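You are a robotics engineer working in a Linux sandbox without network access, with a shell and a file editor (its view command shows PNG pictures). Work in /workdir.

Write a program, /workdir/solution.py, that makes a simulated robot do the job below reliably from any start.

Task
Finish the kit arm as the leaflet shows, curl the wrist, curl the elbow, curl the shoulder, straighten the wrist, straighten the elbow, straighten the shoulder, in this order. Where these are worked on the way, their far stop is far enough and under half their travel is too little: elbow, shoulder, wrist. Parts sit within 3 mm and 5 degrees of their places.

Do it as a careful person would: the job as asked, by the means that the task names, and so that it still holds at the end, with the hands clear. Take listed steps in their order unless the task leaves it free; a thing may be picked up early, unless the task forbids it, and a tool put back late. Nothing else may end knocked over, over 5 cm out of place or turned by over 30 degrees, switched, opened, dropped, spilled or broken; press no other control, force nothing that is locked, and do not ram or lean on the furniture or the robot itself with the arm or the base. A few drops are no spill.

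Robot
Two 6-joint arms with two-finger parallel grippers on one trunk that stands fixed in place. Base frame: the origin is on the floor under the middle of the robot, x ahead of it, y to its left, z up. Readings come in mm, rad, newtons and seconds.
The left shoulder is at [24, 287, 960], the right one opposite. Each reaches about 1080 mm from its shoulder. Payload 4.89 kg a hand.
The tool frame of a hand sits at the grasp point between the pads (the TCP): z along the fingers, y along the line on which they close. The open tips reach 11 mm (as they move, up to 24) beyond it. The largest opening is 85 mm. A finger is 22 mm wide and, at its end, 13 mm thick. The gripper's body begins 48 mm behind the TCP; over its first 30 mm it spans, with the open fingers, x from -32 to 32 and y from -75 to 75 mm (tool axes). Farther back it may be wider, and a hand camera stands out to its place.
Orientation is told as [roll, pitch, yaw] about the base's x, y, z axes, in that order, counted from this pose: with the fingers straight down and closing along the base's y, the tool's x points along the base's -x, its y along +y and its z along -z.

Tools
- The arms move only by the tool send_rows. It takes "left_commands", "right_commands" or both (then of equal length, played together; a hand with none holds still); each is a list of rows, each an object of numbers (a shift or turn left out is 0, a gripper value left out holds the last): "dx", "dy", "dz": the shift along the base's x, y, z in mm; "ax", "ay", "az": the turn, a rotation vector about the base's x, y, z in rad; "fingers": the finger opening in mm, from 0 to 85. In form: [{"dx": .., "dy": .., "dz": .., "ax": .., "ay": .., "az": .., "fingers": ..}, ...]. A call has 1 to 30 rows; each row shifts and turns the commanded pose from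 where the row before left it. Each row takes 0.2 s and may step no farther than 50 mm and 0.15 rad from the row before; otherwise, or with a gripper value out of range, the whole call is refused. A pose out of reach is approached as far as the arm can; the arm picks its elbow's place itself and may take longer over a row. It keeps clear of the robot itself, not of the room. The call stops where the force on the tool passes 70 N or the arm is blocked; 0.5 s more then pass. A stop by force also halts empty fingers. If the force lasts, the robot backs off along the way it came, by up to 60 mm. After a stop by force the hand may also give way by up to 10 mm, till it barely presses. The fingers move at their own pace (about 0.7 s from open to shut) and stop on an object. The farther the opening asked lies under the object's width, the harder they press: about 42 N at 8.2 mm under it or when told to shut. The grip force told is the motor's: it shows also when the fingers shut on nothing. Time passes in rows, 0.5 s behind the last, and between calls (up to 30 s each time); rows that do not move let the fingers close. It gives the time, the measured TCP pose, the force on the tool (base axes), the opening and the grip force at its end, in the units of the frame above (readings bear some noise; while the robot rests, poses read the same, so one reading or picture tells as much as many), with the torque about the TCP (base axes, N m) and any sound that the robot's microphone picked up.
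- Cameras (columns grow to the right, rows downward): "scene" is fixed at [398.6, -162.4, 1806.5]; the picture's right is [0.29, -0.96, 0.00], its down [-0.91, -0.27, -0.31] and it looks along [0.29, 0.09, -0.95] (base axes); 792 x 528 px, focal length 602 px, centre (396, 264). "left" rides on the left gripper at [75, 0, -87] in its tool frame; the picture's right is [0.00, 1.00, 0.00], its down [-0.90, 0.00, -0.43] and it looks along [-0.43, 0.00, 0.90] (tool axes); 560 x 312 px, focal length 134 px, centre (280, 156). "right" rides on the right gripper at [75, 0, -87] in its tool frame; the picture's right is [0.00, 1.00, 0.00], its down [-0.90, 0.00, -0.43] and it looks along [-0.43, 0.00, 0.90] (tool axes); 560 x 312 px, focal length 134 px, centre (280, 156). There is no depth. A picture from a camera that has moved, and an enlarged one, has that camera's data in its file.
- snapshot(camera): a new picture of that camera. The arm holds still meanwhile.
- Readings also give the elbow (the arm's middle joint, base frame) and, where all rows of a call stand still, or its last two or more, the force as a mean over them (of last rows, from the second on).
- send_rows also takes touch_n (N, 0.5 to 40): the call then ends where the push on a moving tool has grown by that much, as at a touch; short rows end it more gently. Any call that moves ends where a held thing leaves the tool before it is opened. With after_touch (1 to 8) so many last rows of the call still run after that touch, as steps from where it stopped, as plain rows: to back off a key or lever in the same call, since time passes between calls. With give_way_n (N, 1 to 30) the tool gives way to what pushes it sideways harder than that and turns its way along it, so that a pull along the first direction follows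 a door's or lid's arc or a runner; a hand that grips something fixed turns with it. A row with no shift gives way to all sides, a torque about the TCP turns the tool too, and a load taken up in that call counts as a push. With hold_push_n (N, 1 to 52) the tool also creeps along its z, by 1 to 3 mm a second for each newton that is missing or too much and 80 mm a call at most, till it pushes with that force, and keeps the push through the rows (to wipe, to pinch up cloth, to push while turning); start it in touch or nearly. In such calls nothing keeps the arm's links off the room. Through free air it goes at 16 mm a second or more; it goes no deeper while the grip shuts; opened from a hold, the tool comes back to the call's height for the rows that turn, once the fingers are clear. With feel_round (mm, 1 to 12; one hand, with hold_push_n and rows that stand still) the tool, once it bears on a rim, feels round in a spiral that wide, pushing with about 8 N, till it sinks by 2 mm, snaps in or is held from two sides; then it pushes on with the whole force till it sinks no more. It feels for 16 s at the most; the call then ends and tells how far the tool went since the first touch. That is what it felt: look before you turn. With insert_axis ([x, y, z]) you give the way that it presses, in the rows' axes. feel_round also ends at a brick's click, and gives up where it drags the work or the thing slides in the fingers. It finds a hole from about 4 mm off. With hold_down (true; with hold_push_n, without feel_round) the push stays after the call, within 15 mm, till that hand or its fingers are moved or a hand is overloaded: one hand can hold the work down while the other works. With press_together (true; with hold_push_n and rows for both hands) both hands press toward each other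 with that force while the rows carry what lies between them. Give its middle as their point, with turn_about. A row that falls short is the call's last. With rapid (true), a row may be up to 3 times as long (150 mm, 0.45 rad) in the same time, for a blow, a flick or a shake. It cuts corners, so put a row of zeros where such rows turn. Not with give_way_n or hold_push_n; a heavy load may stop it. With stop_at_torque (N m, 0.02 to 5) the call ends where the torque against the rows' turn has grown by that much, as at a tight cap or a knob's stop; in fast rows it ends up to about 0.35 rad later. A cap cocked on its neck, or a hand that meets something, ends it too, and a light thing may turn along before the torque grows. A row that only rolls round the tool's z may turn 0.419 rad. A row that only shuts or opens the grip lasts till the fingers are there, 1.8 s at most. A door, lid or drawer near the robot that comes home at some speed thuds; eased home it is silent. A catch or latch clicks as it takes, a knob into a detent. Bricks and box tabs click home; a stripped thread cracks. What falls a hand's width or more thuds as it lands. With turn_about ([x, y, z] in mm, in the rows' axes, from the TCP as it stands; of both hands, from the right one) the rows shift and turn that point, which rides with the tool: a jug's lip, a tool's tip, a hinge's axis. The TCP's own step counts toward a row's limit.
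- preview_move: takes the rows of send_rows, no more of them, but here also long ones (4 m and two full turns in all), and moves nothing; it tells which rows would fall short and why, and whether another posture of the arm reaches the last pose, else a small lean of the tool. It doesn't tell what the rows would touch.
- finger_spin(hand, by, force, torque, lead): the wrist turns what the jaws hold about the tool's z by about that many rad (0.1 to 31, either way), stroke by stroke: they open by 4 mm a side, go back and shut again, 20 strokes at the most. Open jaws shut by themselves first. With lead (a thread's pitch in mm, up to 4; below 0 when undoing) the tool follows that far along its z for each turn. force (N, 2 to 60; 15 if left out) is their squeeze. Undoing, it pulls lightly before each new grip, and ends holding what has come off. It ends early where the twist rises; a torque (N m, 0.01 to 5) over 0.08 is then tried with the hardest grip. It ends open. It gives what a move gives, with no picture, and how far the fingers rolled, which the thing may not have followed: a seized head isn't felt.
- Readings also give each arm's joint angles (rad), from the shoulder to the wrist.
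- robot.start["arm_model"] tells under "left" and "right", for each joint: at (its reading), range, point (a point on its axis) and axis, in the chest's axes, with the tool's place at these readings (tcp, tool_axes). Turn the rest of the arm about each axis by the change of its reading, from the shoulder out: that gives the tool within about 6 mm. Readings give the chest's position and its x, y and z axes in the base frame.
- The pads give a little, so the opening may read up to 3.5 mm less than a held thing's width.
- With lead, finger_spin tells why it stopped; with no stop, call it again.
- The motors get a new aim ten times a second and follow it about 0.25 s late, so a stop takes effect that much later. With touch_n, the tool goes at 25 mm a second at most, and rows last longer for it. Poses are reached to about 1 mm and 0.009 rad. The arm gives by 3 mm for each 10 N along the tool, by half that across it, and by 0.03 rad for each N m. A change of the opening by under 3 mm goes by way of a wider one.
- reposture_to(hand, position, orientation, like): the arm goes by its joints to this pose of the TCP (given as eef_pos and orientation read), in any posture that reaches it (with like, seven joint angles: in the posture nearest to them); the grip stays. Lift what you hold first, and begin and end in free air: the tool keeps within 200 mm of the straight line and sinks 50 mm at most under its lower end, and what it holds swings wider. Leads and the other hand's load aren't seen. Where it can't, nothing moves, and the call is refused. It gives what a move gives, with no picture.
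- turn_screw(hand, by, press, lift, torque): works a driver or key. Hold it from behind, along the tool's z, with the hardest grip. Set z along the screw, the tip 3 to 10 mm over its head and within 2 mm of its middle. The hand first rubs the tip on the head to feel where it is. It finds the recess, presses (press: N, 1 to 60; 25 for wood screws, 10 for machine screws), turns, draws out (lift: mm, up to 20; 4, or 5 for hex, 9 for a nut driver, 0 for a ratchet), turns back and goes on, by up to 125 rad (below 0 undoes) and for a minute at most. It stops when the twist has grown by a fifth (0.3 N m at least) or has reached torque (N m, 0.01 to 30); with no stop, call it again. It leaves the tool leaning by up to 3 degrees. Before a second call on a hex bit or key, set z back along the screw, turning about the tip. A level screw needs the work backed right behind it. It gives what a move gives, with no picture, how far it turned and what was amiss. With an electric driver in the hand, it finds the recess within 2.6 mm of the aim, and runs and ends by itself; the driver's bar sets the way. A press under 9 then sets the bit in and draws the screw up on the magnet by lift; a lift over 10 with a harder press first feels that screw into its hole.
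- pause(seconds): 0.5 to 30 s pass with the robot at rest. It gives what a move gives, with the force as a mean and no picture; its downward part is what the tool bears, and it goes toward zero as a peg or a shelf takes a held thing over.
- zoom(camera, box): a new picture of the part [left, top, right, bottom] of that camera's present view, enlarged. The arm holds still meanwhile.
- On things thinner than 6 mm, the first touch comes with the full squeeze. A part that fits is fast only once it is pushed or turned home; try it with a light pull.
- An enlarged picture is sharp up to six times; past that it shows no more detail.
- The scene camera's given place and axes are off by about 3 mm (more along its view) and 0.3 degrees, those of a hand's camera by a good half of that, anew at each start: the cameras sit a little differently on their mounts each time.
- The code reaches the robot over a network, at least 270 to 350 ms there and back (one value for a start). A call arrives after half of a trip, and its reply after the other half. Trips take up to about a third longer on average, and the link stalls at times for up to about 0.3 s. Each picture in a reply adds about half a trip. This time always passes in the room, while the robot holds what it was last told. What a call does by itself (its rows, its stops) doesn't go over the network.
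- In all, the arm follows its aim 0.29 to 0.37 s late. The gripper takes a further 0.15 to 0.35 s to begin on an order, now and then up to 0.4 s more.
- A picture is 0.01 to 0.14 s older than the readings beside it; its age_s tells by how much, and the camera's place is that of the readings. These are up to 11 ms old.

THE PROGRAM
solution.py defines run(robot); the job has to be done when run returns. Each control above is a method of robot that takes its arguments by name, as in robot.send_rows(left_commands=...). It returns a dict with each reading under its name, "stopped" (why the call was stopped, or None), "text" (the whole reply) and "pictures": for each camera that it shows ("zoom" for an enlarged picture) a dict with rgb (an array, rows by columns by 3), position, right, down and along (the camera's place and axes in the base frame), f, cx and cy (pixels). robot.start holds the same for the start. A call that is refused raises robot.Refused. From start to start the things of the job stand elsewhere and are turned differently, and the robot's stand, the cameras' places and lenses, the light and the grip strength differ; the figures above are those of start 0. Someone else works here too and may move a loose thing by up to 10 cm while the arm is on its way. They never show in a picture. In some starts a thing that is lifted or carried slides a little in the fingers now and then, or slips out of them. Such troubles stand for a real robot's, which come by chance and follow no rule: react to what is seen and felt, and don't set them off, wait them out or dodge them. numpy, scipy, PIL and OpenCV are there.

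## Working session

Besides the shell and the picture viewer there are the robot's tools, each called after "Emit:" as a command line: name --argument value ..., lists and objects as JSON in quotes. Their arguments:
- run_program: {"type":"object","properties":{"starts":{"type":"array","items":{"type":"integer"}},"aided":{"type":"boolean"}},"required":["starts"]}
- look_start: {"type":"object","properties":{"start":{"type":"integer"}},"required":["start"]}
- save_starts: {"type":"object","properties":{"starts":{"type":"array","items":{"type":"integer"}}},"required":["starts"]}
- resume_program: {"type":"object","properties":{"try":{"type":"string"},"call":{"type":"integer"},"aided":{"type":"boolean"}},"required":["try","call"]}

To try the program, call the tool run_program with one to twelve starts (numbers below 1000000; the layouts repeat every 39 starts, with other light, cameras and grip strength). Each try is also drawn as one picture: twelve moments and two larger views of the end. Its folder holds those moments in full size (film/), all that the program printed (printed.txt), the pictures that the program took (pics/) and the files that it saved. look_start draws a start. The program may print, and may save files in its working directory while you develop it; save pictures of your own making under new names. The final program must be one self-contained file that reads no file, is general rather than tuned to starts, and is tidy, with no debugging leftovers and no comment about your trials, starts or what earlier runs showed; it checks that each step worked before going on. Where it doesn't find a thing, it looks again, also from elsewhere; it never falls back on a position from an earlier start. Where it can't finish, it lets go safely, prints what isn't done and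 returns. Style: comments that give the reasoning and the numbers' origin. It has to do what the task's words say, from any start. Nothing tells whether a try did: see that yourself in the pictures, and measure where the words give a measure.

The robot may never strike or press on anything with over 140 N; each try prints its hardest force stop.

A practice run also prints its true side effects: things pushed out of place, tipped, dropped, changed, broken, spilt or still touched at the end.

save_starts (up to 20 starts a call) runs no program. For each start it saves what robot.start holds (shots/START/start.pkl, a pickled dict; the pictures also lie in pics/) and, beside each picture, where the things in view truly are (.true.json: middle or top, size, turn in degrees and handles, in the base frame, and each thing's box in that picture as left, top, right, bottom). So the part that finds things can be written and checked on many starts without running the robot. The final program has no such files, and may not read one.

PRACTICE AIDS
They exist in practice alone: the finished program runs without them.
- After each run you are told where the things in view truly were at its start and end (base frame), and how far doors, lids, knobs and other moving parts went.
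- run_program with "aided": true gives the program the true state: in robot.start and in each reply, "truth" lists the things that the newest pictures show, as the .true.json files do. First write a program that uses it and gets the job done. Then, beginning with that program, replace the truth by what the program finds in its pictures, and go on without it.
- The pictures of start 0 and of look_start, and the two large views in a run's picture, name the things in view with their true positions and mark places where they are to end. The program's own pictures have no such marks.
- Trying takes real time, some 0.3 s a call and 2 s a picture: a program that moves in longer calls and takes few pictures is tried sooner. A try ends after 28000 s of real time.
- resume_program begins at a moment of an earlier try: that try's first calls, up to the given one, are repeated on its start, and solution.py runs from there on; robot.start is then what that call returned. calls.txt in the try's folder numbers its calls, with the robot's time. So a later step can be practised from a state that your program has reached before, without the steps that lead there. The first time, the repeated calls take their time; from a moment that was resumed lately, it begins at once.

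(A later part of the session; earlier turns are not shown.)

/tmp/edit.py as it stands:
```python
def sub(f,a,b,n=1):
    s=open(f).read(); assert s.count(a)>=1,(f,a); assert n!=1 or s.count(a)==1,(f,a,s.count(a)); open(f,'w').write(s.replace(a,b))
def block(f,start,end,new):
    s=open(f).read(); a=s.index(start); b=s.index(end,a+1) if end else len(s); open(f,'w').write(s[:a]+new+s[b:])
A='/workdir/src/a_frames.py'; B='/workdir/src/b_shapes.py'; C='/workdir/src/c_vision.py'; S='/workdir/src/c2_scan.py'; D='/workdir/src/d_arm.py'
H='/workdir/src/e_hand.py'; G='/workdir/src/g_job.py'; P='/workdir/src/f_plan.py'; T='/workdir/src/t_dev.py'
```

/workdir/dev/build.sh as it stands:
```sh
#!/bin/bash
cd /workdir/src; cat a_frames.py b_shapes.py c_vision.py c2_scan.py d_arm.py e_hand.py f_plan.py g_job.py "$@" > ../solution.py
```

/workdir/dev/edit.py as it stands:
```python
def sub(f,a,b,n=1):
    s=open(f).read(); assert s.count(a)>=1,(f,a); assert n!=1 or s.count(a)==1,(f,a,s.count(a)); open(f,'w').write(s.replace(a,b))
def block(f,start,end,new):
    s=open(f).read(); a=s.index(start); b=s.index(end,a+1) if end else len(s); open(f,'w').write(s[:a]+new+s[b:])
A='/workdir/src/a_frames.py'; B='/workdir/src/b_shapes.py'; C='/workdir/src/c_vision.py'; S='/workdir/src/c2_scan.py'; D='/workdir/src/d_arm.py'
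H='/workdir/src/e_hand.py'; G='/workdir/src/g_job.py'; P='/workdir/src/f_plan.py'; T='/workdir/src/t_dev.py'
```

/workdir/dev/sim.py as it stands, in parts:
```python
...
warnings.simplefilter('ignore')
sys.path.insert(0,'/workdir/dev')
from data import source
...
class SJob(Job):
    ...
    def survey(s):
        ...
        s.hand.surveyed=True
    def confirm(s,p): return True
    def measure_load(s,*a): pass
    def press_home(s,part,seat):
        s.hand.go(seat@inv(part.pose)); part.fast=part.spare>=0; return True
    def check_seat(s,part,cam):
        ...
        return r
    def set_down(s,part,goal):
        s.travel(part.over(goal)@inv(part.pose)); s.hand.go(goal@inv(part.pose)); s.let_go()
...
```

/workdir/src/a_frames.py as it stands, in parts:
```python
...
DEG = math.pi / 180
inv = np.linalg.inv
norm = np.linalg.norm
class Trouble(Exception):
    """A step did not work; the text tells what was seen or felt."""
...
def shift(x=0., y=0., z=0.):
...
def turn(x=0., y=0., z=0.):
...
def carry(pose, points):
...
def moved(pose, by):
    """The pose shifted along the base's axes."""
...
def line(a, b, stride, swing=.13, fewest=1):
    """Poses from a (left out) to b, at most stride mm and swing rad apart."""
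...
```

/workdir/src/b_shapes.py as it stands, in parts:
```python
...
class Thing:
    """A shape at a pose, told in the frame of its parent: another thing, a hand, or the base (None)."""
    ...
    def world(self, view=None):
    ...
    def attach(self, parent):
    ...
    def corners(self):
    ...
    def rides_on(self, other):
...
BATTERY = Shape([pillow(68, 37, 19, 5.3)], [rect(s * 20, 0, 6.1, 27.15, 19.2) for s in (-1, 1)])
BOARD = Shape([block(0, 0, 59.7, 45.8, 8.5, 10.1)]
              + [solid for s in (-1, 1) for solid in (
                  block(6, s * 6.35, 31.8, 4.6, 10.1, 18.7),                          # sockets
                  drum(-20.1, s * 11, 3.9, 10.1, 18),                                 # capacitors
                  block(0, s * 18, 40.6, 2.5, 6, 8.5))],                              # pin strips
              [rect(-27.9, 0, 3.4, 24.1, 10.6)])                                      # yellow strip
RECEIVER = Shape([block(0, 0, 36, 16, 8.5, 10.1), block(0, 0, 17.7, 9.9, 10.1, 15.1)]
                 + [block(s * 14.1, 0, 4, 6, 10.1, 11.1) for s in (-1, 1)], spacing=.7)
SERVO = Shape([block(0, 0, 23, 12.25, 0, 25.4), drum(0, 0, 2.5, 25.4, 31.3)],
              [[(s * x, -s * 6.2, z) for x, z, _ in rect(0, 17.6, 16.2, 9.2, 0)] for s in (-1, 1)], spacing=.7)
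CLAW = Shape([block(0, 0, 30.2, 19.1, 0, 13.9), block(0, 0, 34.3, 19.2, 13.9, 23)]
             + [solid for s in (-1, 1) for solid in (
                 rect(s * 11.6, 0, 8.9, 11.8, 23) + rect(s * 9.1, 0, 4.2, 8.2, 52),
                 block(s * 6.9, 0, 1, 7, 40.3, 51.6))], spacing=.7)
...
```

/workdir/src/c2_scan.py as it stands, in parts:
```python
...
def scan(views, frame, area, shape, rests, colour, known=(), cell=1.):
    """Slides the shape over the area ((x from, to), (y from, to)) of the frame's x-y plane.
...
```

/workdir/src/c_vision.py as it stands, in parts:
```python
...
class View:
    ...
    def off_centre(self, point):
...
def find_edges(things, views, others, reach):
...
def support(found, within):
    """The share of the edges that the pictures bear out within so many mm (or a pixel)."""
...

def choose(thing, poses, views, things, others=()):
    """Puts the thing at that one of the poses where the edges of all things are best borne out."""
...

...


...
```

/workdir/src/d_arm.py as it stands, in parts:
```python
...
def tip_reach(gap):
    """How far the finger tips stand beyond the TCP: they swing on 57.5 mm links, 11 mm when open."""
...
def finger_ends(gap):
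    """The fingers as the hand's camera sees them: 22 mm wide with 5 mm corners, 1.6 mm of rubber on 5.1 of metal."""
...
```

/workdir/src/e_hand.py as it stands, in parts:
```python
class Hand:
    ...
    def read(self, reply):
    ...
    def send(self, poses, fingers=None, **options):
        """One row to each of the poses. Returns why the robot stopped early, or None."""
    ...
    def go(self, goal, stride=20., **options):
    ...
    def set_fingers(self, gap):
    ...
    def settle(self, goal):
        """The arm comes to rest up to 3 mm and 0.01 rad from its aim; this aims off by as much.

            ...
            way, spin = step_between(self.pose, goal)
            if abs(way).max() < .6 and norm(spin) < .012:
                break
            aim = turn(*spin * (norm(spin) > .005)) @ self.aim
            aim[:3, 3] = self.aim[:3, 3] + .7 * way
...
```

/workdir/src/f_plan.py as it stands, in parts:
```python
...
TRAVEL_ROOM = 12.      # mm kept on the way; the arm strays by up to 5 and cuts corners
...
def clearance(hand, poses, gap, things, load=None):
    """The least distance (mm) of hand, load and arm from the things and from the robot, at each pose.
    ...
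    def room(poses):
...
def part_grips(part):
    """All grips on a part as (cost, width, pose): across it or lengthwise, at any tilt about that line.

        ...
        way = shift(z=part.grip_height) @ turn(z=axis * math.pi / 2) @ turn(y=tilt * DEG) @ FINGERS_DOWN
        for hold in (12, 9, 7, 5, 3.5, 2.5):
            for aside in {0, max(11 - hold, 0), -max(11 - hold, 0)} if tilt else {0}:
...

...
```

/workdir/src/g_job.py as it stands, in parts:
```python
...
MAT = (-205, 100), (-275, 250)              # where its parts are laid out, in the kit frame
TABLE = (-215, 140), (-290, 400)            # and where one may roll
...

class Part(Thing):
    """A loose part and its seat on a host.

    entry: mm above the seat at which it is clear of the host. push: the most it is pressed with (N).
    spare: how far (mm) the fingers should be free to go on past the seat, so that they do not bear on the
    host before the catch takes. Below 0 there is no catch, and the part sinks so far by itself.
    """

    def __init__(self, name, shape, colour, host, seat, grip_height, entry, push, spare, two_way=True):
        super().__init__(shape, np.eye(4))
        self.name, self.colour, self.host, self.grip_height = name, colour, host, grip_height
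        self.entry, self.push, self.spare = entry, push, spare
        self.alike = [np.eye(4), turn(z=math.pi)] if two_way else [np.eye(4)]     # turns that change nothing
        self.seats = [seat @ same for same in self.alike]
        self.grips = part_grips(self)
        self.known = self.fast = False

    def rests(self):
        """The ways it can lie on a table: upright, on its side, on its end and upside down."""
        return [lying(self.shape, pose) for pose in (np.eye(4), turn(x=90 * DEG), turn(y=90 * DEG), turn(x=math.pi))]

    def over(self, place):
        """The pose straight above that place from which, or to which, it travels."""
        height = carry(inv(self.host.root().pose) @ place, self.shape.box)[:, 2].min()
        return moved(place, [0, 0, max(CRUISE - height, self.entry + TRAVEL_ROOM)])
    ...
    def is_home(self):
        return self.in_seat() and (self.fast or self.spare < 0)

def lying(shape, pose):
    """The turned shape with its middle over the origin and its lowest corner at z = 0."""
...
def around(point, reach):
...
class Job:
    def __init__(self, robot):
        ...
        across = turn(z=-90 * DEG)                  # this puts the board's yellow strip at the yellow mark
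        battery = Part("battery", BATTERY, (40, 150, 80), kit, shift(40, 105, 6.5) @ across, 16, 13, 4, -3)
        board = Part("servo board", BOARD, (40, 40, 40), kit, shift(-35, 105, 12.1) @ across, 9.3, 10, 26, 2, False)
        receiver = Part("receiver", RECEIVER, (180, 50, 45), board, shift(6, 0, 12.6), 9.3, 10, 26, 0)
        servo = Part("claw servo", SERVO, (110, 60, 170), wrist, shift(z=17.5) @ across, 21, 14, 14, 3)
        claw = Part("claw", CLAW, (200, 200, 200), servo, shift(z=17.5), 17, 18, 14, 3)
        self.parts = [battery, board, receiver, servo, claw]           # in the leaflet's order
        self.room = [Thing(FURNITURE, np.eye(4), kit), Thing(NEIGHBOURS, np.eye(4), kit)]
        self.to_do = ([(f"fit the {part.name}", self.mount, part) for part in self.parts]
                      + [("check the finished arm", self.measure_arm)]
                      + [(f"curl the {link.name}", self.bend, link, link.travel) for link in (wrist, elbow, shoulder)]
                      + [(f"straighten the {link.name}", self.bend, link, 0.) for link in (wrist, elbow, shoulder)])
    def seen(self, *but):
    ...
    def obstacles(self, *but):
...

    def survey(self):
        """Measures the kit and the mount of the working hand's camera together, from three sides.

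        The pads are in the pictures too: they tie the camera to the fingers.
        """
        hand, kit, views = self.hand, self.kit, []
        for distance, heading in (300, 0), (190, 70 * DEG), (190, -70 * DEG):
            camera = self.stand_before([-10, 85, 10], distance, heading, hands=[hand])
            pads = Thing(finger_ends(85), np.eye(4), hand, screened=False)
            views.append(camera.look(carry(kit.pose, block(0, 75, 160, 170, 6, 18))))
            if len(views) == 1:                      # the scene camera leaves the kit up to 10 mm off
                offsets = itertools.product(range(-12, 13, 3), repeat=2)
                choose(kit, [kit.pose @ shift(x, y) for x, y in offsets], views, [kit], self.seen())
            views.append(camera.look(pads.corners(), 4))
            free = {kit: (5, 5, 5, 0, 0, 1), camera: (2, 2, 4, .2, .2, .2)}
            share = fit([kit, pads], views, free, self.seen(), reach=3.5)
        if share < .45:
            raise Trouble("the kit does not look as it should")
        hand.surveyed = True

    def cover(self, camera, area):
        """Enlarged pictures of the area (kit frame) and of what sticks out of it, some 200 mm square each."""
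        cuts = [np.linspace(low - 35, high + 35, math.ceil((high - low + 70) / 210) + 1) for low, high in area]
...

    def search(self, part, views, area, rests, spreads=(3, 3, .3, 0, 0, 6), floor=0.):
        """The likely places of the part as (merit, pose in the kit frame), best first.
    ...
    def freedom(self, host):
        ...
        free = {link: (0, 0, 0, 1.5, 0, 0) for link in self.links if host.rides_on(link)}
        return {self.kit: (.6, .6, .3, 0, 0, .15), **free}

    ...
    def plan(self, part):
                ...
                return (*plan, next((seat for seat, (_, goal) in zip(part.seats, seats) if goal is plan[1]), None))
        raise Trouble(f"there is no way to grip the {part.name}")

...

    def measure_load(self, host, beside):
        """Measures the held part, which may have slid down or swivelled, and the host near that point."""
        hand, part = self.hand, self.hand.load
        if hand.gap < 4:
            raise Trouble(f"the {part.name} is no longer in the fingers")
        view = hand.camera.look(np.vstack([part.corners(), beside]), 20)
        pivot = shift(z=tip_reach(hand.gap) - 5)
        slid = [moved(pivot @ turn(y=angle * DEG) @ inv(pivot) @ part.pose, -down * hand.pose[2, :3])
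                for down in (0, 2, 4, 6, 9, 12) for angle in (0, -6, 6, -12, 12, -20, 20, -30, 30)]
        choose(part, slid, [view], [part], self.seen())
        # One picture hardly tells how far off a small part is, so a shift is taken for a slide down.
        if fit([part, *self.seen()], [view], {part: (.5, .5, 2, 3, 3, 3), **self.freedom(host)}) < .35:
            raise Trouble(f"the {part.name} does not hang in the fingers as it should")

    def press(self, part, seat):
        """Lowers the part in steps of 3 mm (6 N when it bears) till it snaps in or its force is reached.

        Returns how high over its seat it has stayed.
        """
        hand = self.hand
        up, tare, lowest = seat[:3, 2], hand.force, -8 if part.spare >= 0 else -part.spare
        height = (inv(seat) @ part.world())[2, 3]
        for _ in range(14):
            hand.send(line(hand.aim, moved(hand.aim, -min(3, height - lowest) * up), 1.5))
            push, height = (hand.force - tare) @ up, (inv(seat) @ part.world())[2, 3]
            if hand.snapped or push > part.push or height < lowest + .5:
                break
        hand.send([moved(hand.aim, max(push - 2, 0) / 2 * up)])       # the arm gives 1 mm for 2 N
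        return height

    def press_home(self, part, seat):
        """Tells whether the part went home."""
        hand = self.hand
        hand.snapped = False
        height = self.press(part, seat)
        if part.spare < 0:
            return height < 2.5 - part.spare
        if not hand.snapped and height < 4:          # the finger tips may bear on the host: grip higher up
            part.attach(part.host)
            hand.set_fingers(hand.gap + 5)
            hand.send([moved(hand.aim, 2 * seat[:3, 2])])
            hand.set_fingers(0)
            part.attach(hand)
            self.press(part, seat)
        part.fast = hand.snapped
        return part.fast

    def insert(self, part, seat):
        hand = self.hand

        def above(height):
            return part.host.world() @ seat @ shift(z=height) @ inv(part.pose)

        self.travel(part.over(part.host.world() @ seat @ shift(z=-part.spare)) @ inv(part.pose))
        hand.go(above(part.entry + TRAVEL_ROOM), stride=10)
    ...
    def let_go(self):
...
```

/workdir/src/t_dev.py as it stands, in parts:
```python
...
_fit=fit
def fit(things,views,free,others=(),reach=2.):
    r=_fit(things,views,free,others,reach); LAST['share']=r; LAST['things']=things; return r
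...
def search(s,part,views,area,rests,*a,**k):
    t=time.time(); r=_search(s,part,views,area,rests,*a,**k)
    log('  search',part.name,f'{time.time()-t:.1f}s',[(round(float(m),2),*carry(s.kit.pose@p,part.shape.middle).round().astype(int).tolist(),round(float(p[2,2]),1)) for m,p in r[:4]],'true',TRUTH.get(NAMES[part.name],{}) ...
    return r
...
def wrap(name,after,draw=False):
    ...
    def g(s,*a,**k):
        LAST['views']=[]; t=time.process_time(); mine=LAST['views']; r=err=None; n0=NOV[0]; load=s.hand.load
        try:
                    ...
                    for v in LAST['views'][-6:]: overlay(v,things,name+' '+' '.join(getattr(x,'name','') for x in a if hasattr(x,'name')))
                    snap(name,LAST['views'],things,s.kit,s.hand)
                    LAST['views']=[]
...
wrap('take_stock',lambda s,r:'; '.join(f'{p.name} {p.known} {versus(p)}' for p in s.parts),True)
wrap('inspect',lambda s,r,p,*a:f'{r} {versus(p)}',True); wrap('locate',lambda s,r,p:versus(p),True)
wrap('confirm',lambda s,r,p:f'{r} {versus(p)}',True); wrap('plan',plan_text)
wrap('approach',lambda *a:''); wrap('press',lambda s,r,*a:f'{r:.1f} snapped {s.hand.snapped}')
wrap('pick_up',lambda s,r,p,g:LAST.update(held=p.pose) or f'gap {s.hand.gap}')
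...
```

```bash
cd /workdir; python - <<'E'
import sys; sys.path.insert(0,'/workdir/dev')
from edit import *
block(G,'class Part(Thing):','    def over(','''class Part(Thing):
    """A loose part and its seat on a host.

    entry: mm above the seat at which it is clear of the host. push: the most it is pressed with (N).
    spare: how far (mm) the fingers have to be free to go on past the seat. Below 0 they may stop short,
    for the sake of a deeper grip; the part then sinks the rest, or is gripped higher and pressed on.
    """

    def __init__(self, name, shape, colour, host, seat, grip_height, entry, push, spare, catch=True, two_way=True):
        super().__init__(shape, np.eye(4))
        self.name, self.colour, self.host, self.grip_height = name, colour, host, grip_height
        self.entry, self.push, self.spare, self.catch = entry, push, spare, catch
        self.alike = [np.eye(4), turn(z=math.pi)] if two_way else [np.eye(4)]     # turns that change nothing
        self.seats = [seat @ same for same in self.alike]
        self.grips = part_grips(self)
        self.known = self.fast = False

    def rests(self, step):
        """Ways it may lie, step degrees apart: from upright over its side or its end to upside down."""
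        angles = np.arange(step, 180, step) * DEG
        turns = [np.eye(4), turn(x=math.pi)] + [turn(x=angle) for angle in angles] + [turn(y=angle) for angle in angles]
        return [lying(self.shape, pose) for pose in turns]

''')
sub(G,'(self.fast or self.spare < 0)','(self.fast or not self.catch)')
block(G,'        battery = Part(','        self.parts = [','''        battery = Part("battery", BATTERY, (40, 150, 80), kit, shift(40, 105, 6.5) @ across,
                       grip_height=16, entry=13, push=9, spare=-3, catch=False)
        board = Part("servo board", BOARD, (40, 40, 40), kit, shift(-35, 105, 12.1) @ across,
                     grip_height=9.3, entry=10, push=24, spare=1, two_way=False)
        receiver = Part("receiver", RECEIVER, (180, 50, 45), board, shift(6, 0, 12.6),
                        grip_height=9.3, entry=10, push=24, spare=-2.5)
        servo = Part("claw servo", SERVO, (110, 60, 170), wrist, shift(z=17.5) @ across,
                     grip_height=21, entry=14, push=14, spare=2)
        claw = Part("claw", CLAW, (200, 200, 200), servo, shift(z=17.5), grip_height=17, entry=18, push=14, spare=2)
''')
sub(P,'(12, 9, 7, 5, 3.5, 2.5)','(12, 9, 7, 5, 4)')
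block(G,'    def survey(self','    def cover(','''    def survey(self):
        """Measures the kit and the mount of the working hand's camera together, from three sides.

        The fingers are in the pictures too, and have the last word on where the camera sits.
        """
        hand, kit, views = self.hand, self.kit, []
        fingers = Thing(finger_ends(85), np.eye(4), hand, screened=False)
        for distance, heading in (300, 0), (190, 70 * DEG), (190, -70 * DEG):
            camera = self.stand_before([-10, 85, 10], distance, heading, hands=[hand])
            views.append(camera.look(carry(kit.pose, block(0, 75, 160, 170, 6, 18))))
            if len(views) == 1:                      # the scene camera leaves the kit up to 10 mm off
                offsets = itertools.product(range(-12, 13, 3), repeat=2)
                choose(kit, [kit.pose @ shift(x, y) for x, y in offsets], views, [kit], self.seen())
            views.append(camera.look(fingers.corners(), 4))
            free = {kit: (5, 5, 5, 0, 0, 1), camera: (2, 2, 4, .2, .2, .1), fingers: (.7, .7, .2, 0, 0, 0)}
            share = fit([kit, fingers], views, free, self.seen(), reach=3.5)
            camera.pose, fingers.pose = inv(fingers.pose) @ camera.pose, np.eye(4)
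        if share < .45:
            raise Trouble("the kit does not look as it should")
        hand.surveyed = True

''')
block(G,'    def search(self','    def confirm(','''    def search(self, part, views, area, rests, spreads=(3, 3, .3, 0, 0, 6), floor=0., keep=8):
        """The likely places of the part as (merit, pose in the kit frame), best first.

        The merit adds the scan's score to the fit's support: over 1 for the part, mostly under 0.85 for others.
        """
        before, found = (part.pose, part.parent), []
        frame = self.kit.pose @ shift(z=floor)
        for score, pose in scan(views, frame, area, part.shape, rests, part.colour, self.seen(part))[:keep]:
            view = min(views, key=lambda view: view.off_centre(carry(pose, part.shape.middle)))
            part.pose, part.parent = pose, None
            found.append((score + self.refine(part, [view], spreads, 3), part.pose))
        part.pose, part.parent = before
        return sorted(found, key=lambda match: -match[0])

    def take_stock(self):
        """Finds all parts, so that none is knocked over while another is fetched."""
        self.table = carry(self.kit.pose, [(x, y, 0) for x, y in itertools.product(*TABLE)])
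        self.backdrop = self.scene.look(self.table, 40)
        views = self.cover(self.scene, MAT)
        for part in self.parts:
            merit, pose = self.search(part, views, MAT, [np.eye(4)])[0]
            if merit > 1.:
                part.pose, part.parent, part.known = pose, self.kit, True
        for part in self.parts:
            if not part.known:
                self.locate(part)

    def changed_areas(self):
        """The places on the table that the scene camera shows otherwise than at first, with pictures of them."""
        self.travel(self.hand.park, 85)
        spots = carry(inv(self.kit.pose), changes(self.backdrop, self.scene.look(self.table, 40), self.kit.pose[2, 3] + 10))
        areas = [around(spot, 25) for spot in spots if all(low < at < high for at, (low, high) in zip(spot, TABLE))]
        return [(self.cover(self.scene, area), area) for area in areas[:14]]

    def outlooks(self, part):
        """Lists of pictures and the areas that they show, from ever other sides."""
        yield self.changed_areas()
        if part.parent:
            last = carry(inv(self.kit.pose), part.world()[:3, 3])
            area = np.clip(around(last, 130), np.array(TABLE)[:, :1], np.array(TABLE)[:, 1:])
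            yield [(self.cover(self.stand_before([*area.mean(1), 0], 400), area), area)]
        for y, heading in (0, 0), (120, -50 * DEG), (-120, 50 * DEG):
            yield [(self.cover(self.stand_before([-50, y, 0], 480, heading), TABLE), TABLE)]

    def locate(self, part):
        """Finds a part that may lie anywhere and anyhow."""
        part.known, rejected = False, []
        seat = carry(inv(self.kit.pose) @ part.host.world() @ part.seats[0], part.shape.middle)
        if part.parent and norm(carry(inv(self.kit.pose) @ part.world(), part.shape.middle) - seat) < 40:
            if self.inspect(part, seat, seat[2] - part.shape.middle[2]):
                return
        for outlook in self.outlooks(part):
            matches = [match for views, area in outlook
                       for match in self.search(part, views, area, part.rests(90), (3, 3, 5, 3, 3, 6), keep=5)]
            tried = len(rejected)
            for merit, pose in sorted(matches, key=lambda match: -match[0]):
                place = carry(pose, part.shape.middle)
                if merit > .6 and len(rejected) < tried + 3 and all(norm(place - other) > 20 for other in rejected):
                    if self.inspect(part, place):
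                        return
                    rejected.append(place)
        raise Trouble(f"the {part.name} is not to be seen")

    def inspect(self, part, place, floor=0.):
        """Looks for the part closely at that place (kit frame), from two sides, and tells whether it is there."""
        spot, others = [carry(self.kit.pose, place)], self.seen(part)
        views = [self.stand_before(place, 230, heading * DEG).look(spot, 55) for heading in (-35, 45)]
        before, results = (part.pose, part.parent), []
        for rest in part.rests(30):
            for _, pose in self.search(part, views[:1], around(place, 20), [rest], (3, 3, 3, 6, 6, 6), floor, keep=2):
                # It may lie on something; the second picture tells how far along the first one's line of sight.
                part.parent, pose = None, self.kit.pose @ pose
                sight = views[0].eye()[:3, 3] - carry(pose, part.shape.middle)
                choose(part, [moved(pose, up * sight / sight[2]) for up in range(-3, 25, 3)], views, [part], others)
                share = self.refine(part, views, (3, 3, 3, 8, 8, 6), 3)
                # More edges borne out are more proof. What hovers over all else, or sinks into it, can't be.
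                edges = sum(found.count for found in find_edges([part], views, others, .4))
                gap = min(thing.shape.distance(carry(inv(thing.world()), part.corners()), np.zeros(64)).min()
                          for thing in others + self.room[:1])
                results.append((edges * (share - .3 - .05 * max(gap - 2, -gap - 4, 0)), share, part.pose))
        _, share, pose = max(results, key=lambda result: result[0])
        part.known = share > .45
        part.pose, part.parent = (pose, self.kit) if part.known else before
        return part.known

''')
sub(G,'(.6, .6, .3, 0, 0, .15)','(.6, .6, 0, 0, 0, .15)')
block(G,'    def measure_load(self','    def press(self','''    def measure_load(self, host, beside):
        """Measures the held part, which may have slid down or swivelled, and the host near that point."""
        hand, part = self.hand, self.hand.load
        if hand.gap < 4:
            raise Trouble(f"the {part.name} is no longer in the fingers")
        view = hand.camera.look(np.vstack([part.corners(), beside]), 20)
        pads = Thing(None, shift(z=tip_reach(hand.gap) - 5), hand)
        part.attach(pads)
        # The camera hardly tells a small swivel from a slide, so a swivel has to fit clearly better.
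        slips = list(itertools.product(range(0, 14, 2), (0, -6, 6, -12, 12, -20, 20, -30, 30)))
        choose(pads, [moved(pads.pose, -down * hand.pose[2, :3]) @ turn(y=angle * DEG) for down, angle in slips],
               [view], [part], self.seen(), [.003 * down + .12 * (angle != 0) for down, angle in slips])
        share = fit([part, *self.seen()], [view], {pads: (.7, .3, 2, 1, 1.5, .5), **self.freedom(host)})
        part.attach(hand)
        if share < .35:
            raise Trouble(f"the {part.name} does not hang in the fingers as it should")

''')
block(C,'def choose(','def fit(','''def choose(thing, poses, views, things, others=(), costs=0.):
    """Puts the thing at that one of the poses where the edges of all things are best borne out."""
    def merit(pose):
        thing.pose = pose
        found = find_edges(things, views, others, 2.)
        return support(found, .7) + support(found, 1.5)

    thing.pose = poses[np.argmax(np.array([merit(pose) for pose in poses]) - costs)]


''')
s=open(S).read()
s+='''

def changes(old, new, height):
    """The points at that height where two pictures of the fixed camera differ, the largest patch first."""
    gain = np.median((old.smooth + 1) / (new.smooth + 1), (0, 1))
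    differs = abs(cv2.GaussianBlur(old.smooth - gain * new.smooth, (0, 0), 1.2)).max(2) > 10     # grain stays under 5
    patches = cv2.morphologyEx(differs.astype(np.uint8), cv2.MORPH_CLOSE, np.ones((5, 5), np.uint8))
    _, _, sizes, middles = cv2.connectedComponentsWithStats(patches)
    order = [k + 1 for k in np.argsort(-sizes[1:, cv2.CC_STAT_AREA]) if sizes[k + 1, cv2.CC_STAT_AREA] > 25]
    eye = new.eye()
    rays = np.c_[(middles[order] - new.centre) / new.focal, np.ones(len(order))] @ eye[:3, :3].T
    return eye[:3, 3] + rays * (height - eye[2, 3]) / rays[:, 2:]
'''
open(S,'w').write(s)
block(G,'    def press(self','    def set_down','''    def press(self, part, seat):
        """Lowers the part in steps of 3 mm (6 N when it bears) till it snaps in or its force is reached."""
        hand = self.hand
        up, tare, lowest = seat[:3, 2], hand.force, -8 if part.catch else -part.spare
        height = (inv(seat) @ part.world())[2, 3]
        for _ in range(16):
            hand.send(line(hand.aim, moved(hand.aim, -min(3, height - lowest) * up), 1.5))
            push, height = (hand.force - tare) @ up, (inv(seat) @ part.world())[2, 3]
            if hand.snapped or push > part.push or height < lowest + .5:
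                break
        hand.send([moved(hand.aim, max(push - 2, 0) / 2 * up)])       # the arm gives 1 mm for 2 N

    def press_home(self, part, seat):
        """Tells whether the part went home."""
        def height():
            return (inv(seat) @ part.world())[2, 3]

        hand = self.hand
        hand.snapped = False
        self.press(part, seat)
        if not hand.snapped and height() > 4.5 and not part.host.rides_on(self.links[0]):
            # It stands on a rim. The kit's joints would give way to this search; the plate does not.
            hand.send([hand.aim] * 3, hold_push_n=10, feel_round=3, insert_axis=[*map(float, -seat[:3, 2])])
            hand.aim = hand.pose
            if part.catch and not hand.snapped and height() < 4.5:
                self.press(part, seat)
        if not part.catch:
            return height() < 4.5
        if not hand.snapped and height() < 4.5:      # the finger tips may bear on the host: grip higher up
            rise = max(height(), 0) + 2
            part.attach(part.host)
            hand.set_fingers(hand.gap + 5)
            hand.send([moved(hand.aim, rise * seat[:3, 2])])
            hand.set_fingers(0)
            part.attach(hand)
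            self.press(part, seat)
        part.fast = hand.snapped
        return part.fast

    def insert(self, part, seat):
        hand = self.hand

        def above(height):
            return part.host.world() @ seat @ shift(z=height) @ inv(part.pose)

        self.travel(part.over(part.host.world() @ seat @ shift(z=-part.spare)) @ inv(part.pose))
        # What the camera tells least well lies along the tool's x, so further tries go aside that way.
        for aside in 0, 2, -2:
            hand.go(above(part.entry + TRAVEL_ROOM), stride=5)
            self.measure_load(part.host, (part.host.world() @ seat)[:3, 3])
            if clearance(hand, [above(part.entry), above(5)], hand.gap, self.obstacles()[:-1]).min() < -1:
                raise Trouble(f"the {part.name} has turned too far in the fingers")
            goal = moved(above(part.entry), aside * hand.pose[:3, 0] * [1, 1, 0])
            hand.go(goal, stride=5)
            hand.settle(goal)
            if self.press_home(part, part.host.world() @ seat):
                self.let_go()
                if not self.check_seat(part, hand.camera):
                    raise Trouble(f"the {part.name} does not sit in its place")
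                return
        hand.go(above(part.entry + TRAVEL_ROOM), stride=5)
        raise Trouble(f"the {part.name} does not go in")

''')
sub(G,'''        raise Trouble(f"there is no way to grip the {part.name}")''','''        part.known = False                           # perhaps it was measured wrongly
        raise Trouble(f"there is no way to grip the {part.name}")''')
sub(H,'norm(spin) < .012','norm(spin) < .008')
sub(H,'(norm(spin) > .005)','(norm(spin) > .004)')
sub(T,"wrap('press',lambda s,r,*a:f'{r:.1f} snapped {s.hand.snapped}')","wrap('press',lambda s,r,p,seat:f'{fmt(inv(seat)@p.world())} snapped {s.hand.snapped}')")
sub(T,"n0=NOV[0]; load=s.hand.load","n0=NOV[0]; before=[(x,x.pose,x.parent) for x in [s.kit,s.hand.camera,*s.links,*s.parts]]")
sub(T,"snap(name,LAST['views'],things,s.kit,s.hand)","snap(name,LAST['views'],things,s.kit,s.hand,before,s.parts,s.links,a,dict(TRUTH),getattr(s,'backdrop',None) if name in('locate','changed_areas') else None)")
sub(T,"wrap('inspect',","wrap('changed_areas',lambda s,r:str([carry(s.kit.pose,[*np.mean(a,1),0])[:2].round().tolist() for _,a in r]),True)\nwrap('inspect',")
sub(T,"    log('  search',part.name","    if k.get('keep')!=2: log('  search',part.name")
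E
sed -i 's/part.fast=part.spare>=0/part.fast=part.catch/' dev/sim.py; (python dev/sim.py "[0,1,2,3,4,5,6,7,8,9]" > /tmp/a.txt 2>&1 & python dev/sim.py "[10,11,12,13,14,15,16,17,18,19]" > /tmp/b.txt 2>&1; wait); cat /tmp/a.txt /tmp/b.txt | grep -v 'robot' | sed 's/wr:.*//'; dev/build.sh t_dev.py
```

```text
== 0 [808.0, -50.0, 827.0] [1.0, 0.0, 0.0]
   battery:l w37 t[10, 10] h7/-0; servo board:r w46 t[10, 10] h5/0 REGRIP; servo board:r w46 t[0, 0] h7/0; receiver:r w16 t[0, 0] h5/0; claw servo:r w12 t[10, 10] h7/-0; claw:r w19 t[10, 10] h7/-0; 
== 1 [571.0, -76.0, 827.0] [0.71, -0.71, 0.0]
   battery:l w37 t[0, 0] h9/0; servo board:l w46 t[0, 0] h4/0; receiver:l w16 t[10, 10] h4/7; claw servo:l w12 t[0, 0] h9/0; claw:l w19 t[0, 0] h12/0; 
== 2 [642.0, -6.0, 827.0] [0.71, -0.71, 0.0]
   battery:l w37 t[10, 10] h7/0; servo board:l w46 t[10, 10] h5/0; receiver:l w16 t[0, 0] h5/0; claw servo:l w12 t[0, 0] h9/0; claw:l w19 t[0, 0] h12/0; 
== 3 [677.0, 30.0, 827.0] [0.71, -0.71, 0.0]
   battery:l w37 t[10, 10] h7/0; servo board:l w46 t[0, 0] h7/0; receiver:l w16 t[0, 0] h5/0; claw servo:l w12 t[0, 0] h9/0; claw:l w19 t[0, 0] h12/0; 
== 4 [819.0, -112.0, 827.0] [0.71, -0.71, 0.0]
   battery:l w37 t[10, 10] h12/0 REGRIP; battery:l w68 t[30, 30] h4/7; servo board:l w60 t[10, 10] h5/0; receiver:l w36 t[10, 10] h7/4; claw servo:r w12 t[0, 0] h9/0; claw:r w19 t[0, 0] h12/0; 
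== 5 [642.0, -6.0, 827.0] [0.71, -0.71, 0.0]
   battery:l w37 t[10, 10] h7/0; servo board:l w46 t[0, 0] h7/0; receiver:l w16 t[0, 0] h5/0; claw servo:l w12 t[0, 0] h9/0; claw:l w19 t[0, 0] h12/0; 
== 6 [748.0, -112.0, 827.0] [0.71, -0.71, 0.0]
   battery:l w68 t[10, 10] h7/0; servo board:l w46 t[0, 0] h7/0; receiver:l w16 t[0, 0] h5/0; claw servo:r w12 t[0, 0] h9/0; claw:r w19 t[0, 0] h12/0; 
== 7 [748.0, -41.0, 827.0] [0.71, -0.71, 0.0]
   battery:l w68 t[10, 10] h7/0; servo board:l w60 t[0, 0] h5/0; receiver:l w36 t[0, 0] h5/0; claw servo:l w12 t[0, 0] h9/0; claw:l w19 t[10, 10] h12/-0; 
== 8 [607.0, 30.0, 827.0] [0.71, -0.71, 0.0]
   battery:l w37 t[10, 10] h7/0; servo board:l w46 t[0, 0] h7/0; receiver:l w16 t[0, 0] h5/-0; claw servo:l w12 t[0, 0] h9/0; claw:l w19 t[0, 0] h12/0; 
== 9 [558.0, 0.0, 827.0] [1.0, 0.0, 0.0]
   battery:l w37 t[0, 0] h9/0; servo board:l w60 t[30, 30] h5/-6; receiver:l w16 t[0, 0] h5/-0; claw servo:l w12 t[0, 0] h9/0; claw:l w19 t[0, 0] h12/0; 
== 10 [508.0, 50.0, 827.0] [1.0, 0.0, 0.0]
   battery:l w37 t[0, 0] h9/0; servo board:l w46 t[0, 0] h7/0; receiver:l w16 t[0, 0] h5/0; claw servo:r w12 t[0, 0] h9/0; claw:r w19 t[0, 0] h12/0; 
== 11 [819.0, -41.0, 827.0] [0.71, -0.71, 0.0]
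   battery:l w68 t[20, 20] h4/0; servo board:l w46 t[20, 20] h5/0 REGRIP; servo board:l w46 t[0, 0] h7/0; receiver:l w16 t[0, 0] h5/0; claw servo:r w12 t[10, 10] h7/-0; claw:r w19 t[10, 10] h12/0; 
== 12 [658.0, 0.0, 827.0] [1.0, 0.0, 0.0]
   battery:l w37 t[0, 0] h9/0; servo board:l w46 t[10, 10] h5/-0; receiver:l w16 t[0, 0] h5/0; claw servo:r w12 t[0, 0] h9/0; claw:r w19 t[0, 0] h12/0; 
== 13 [748.0, -41.0, 827.0] [0.71, -0.71, 0.0]
   battery:l w68 t[10, 10] h7/0; servo board:l w46 t[0, 0] h7/0; receiver:l w16 t[0, 0] h5/0; claw servo:l w12 t[0, 0] h9/0; claw:l w19 t[10, 10] h12/-0; 
== 14 [642.0, 65.0, 827.0] [0.71, -0.71, 0.0]
   battery:l w37 t[10, 10] h7/0; servo board:l w46 t[0, 0] h7/0; receiver:l w16 t[0, 0] h5/0; claw servo:l w12 t[0, 0] h9/0; claw:l w19 t[0, 0] h12/0; 
== 15 [708.0, -50.0, 827.0] [1.0, 0.0, 0.0]
   battery:l w37 t[0, 0] h5/0; servo board:l w60 t[20, 20] h5/-0; receiver:r w36 t[20, 20] h5/6; claw servo:r w12 t[0, 0] h9/0; claw:r w19 t[0, 0] h12/0; 
== 16 [819.0, -41.0, 827.0] [0.71, -0.71, 0.0]
   battery:l w68 t[20, 20] h4/0; servo board:l w46 t[0, 0] h7/0; receiver:l w16 t[0, 0] h5/0; claw servo:l w23 t[20, 20] h5/-0; claw:l w34 t[20, 20] h12/0; 
== 17 [708.0, -50.0, 827.0] [1.0, 0.0, 0.0]
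   battery:l w37 t[0, 0] h9/0; servo board:l w46 t[0, 0] h7/0; receiver:r w36 t[0, 0] h5/0; claw servo:r w12 t[0, 0] h9/0; claw:r w19 t[0, 0] h12/0; 
== 18 [607.0, -41.0, 827.0] [0.71, -0.71, 0.0]
   battery:l w37 t[10, 10] h7/0; servo board:l w46 t[0, 0] h7/0; receiver:l w16 t[0, 0] h5/0; claw servo:l w12 t[0, 0] h9/0; claw:l w19 t[0, 0] h12/0; 
== 19 [558.0, 0.0, 827.0] [1.0, 0.0, 0.0]
   battery:l w37 t[0, 0] h9/0; servo board:r w60 t[10, 10] h5/0; receiver:l w16 t[0, 0] h5/0; claw servo:l w12 t[10, 10] h7/0; claw:l w19 t[20, 20] h12/0; 
```

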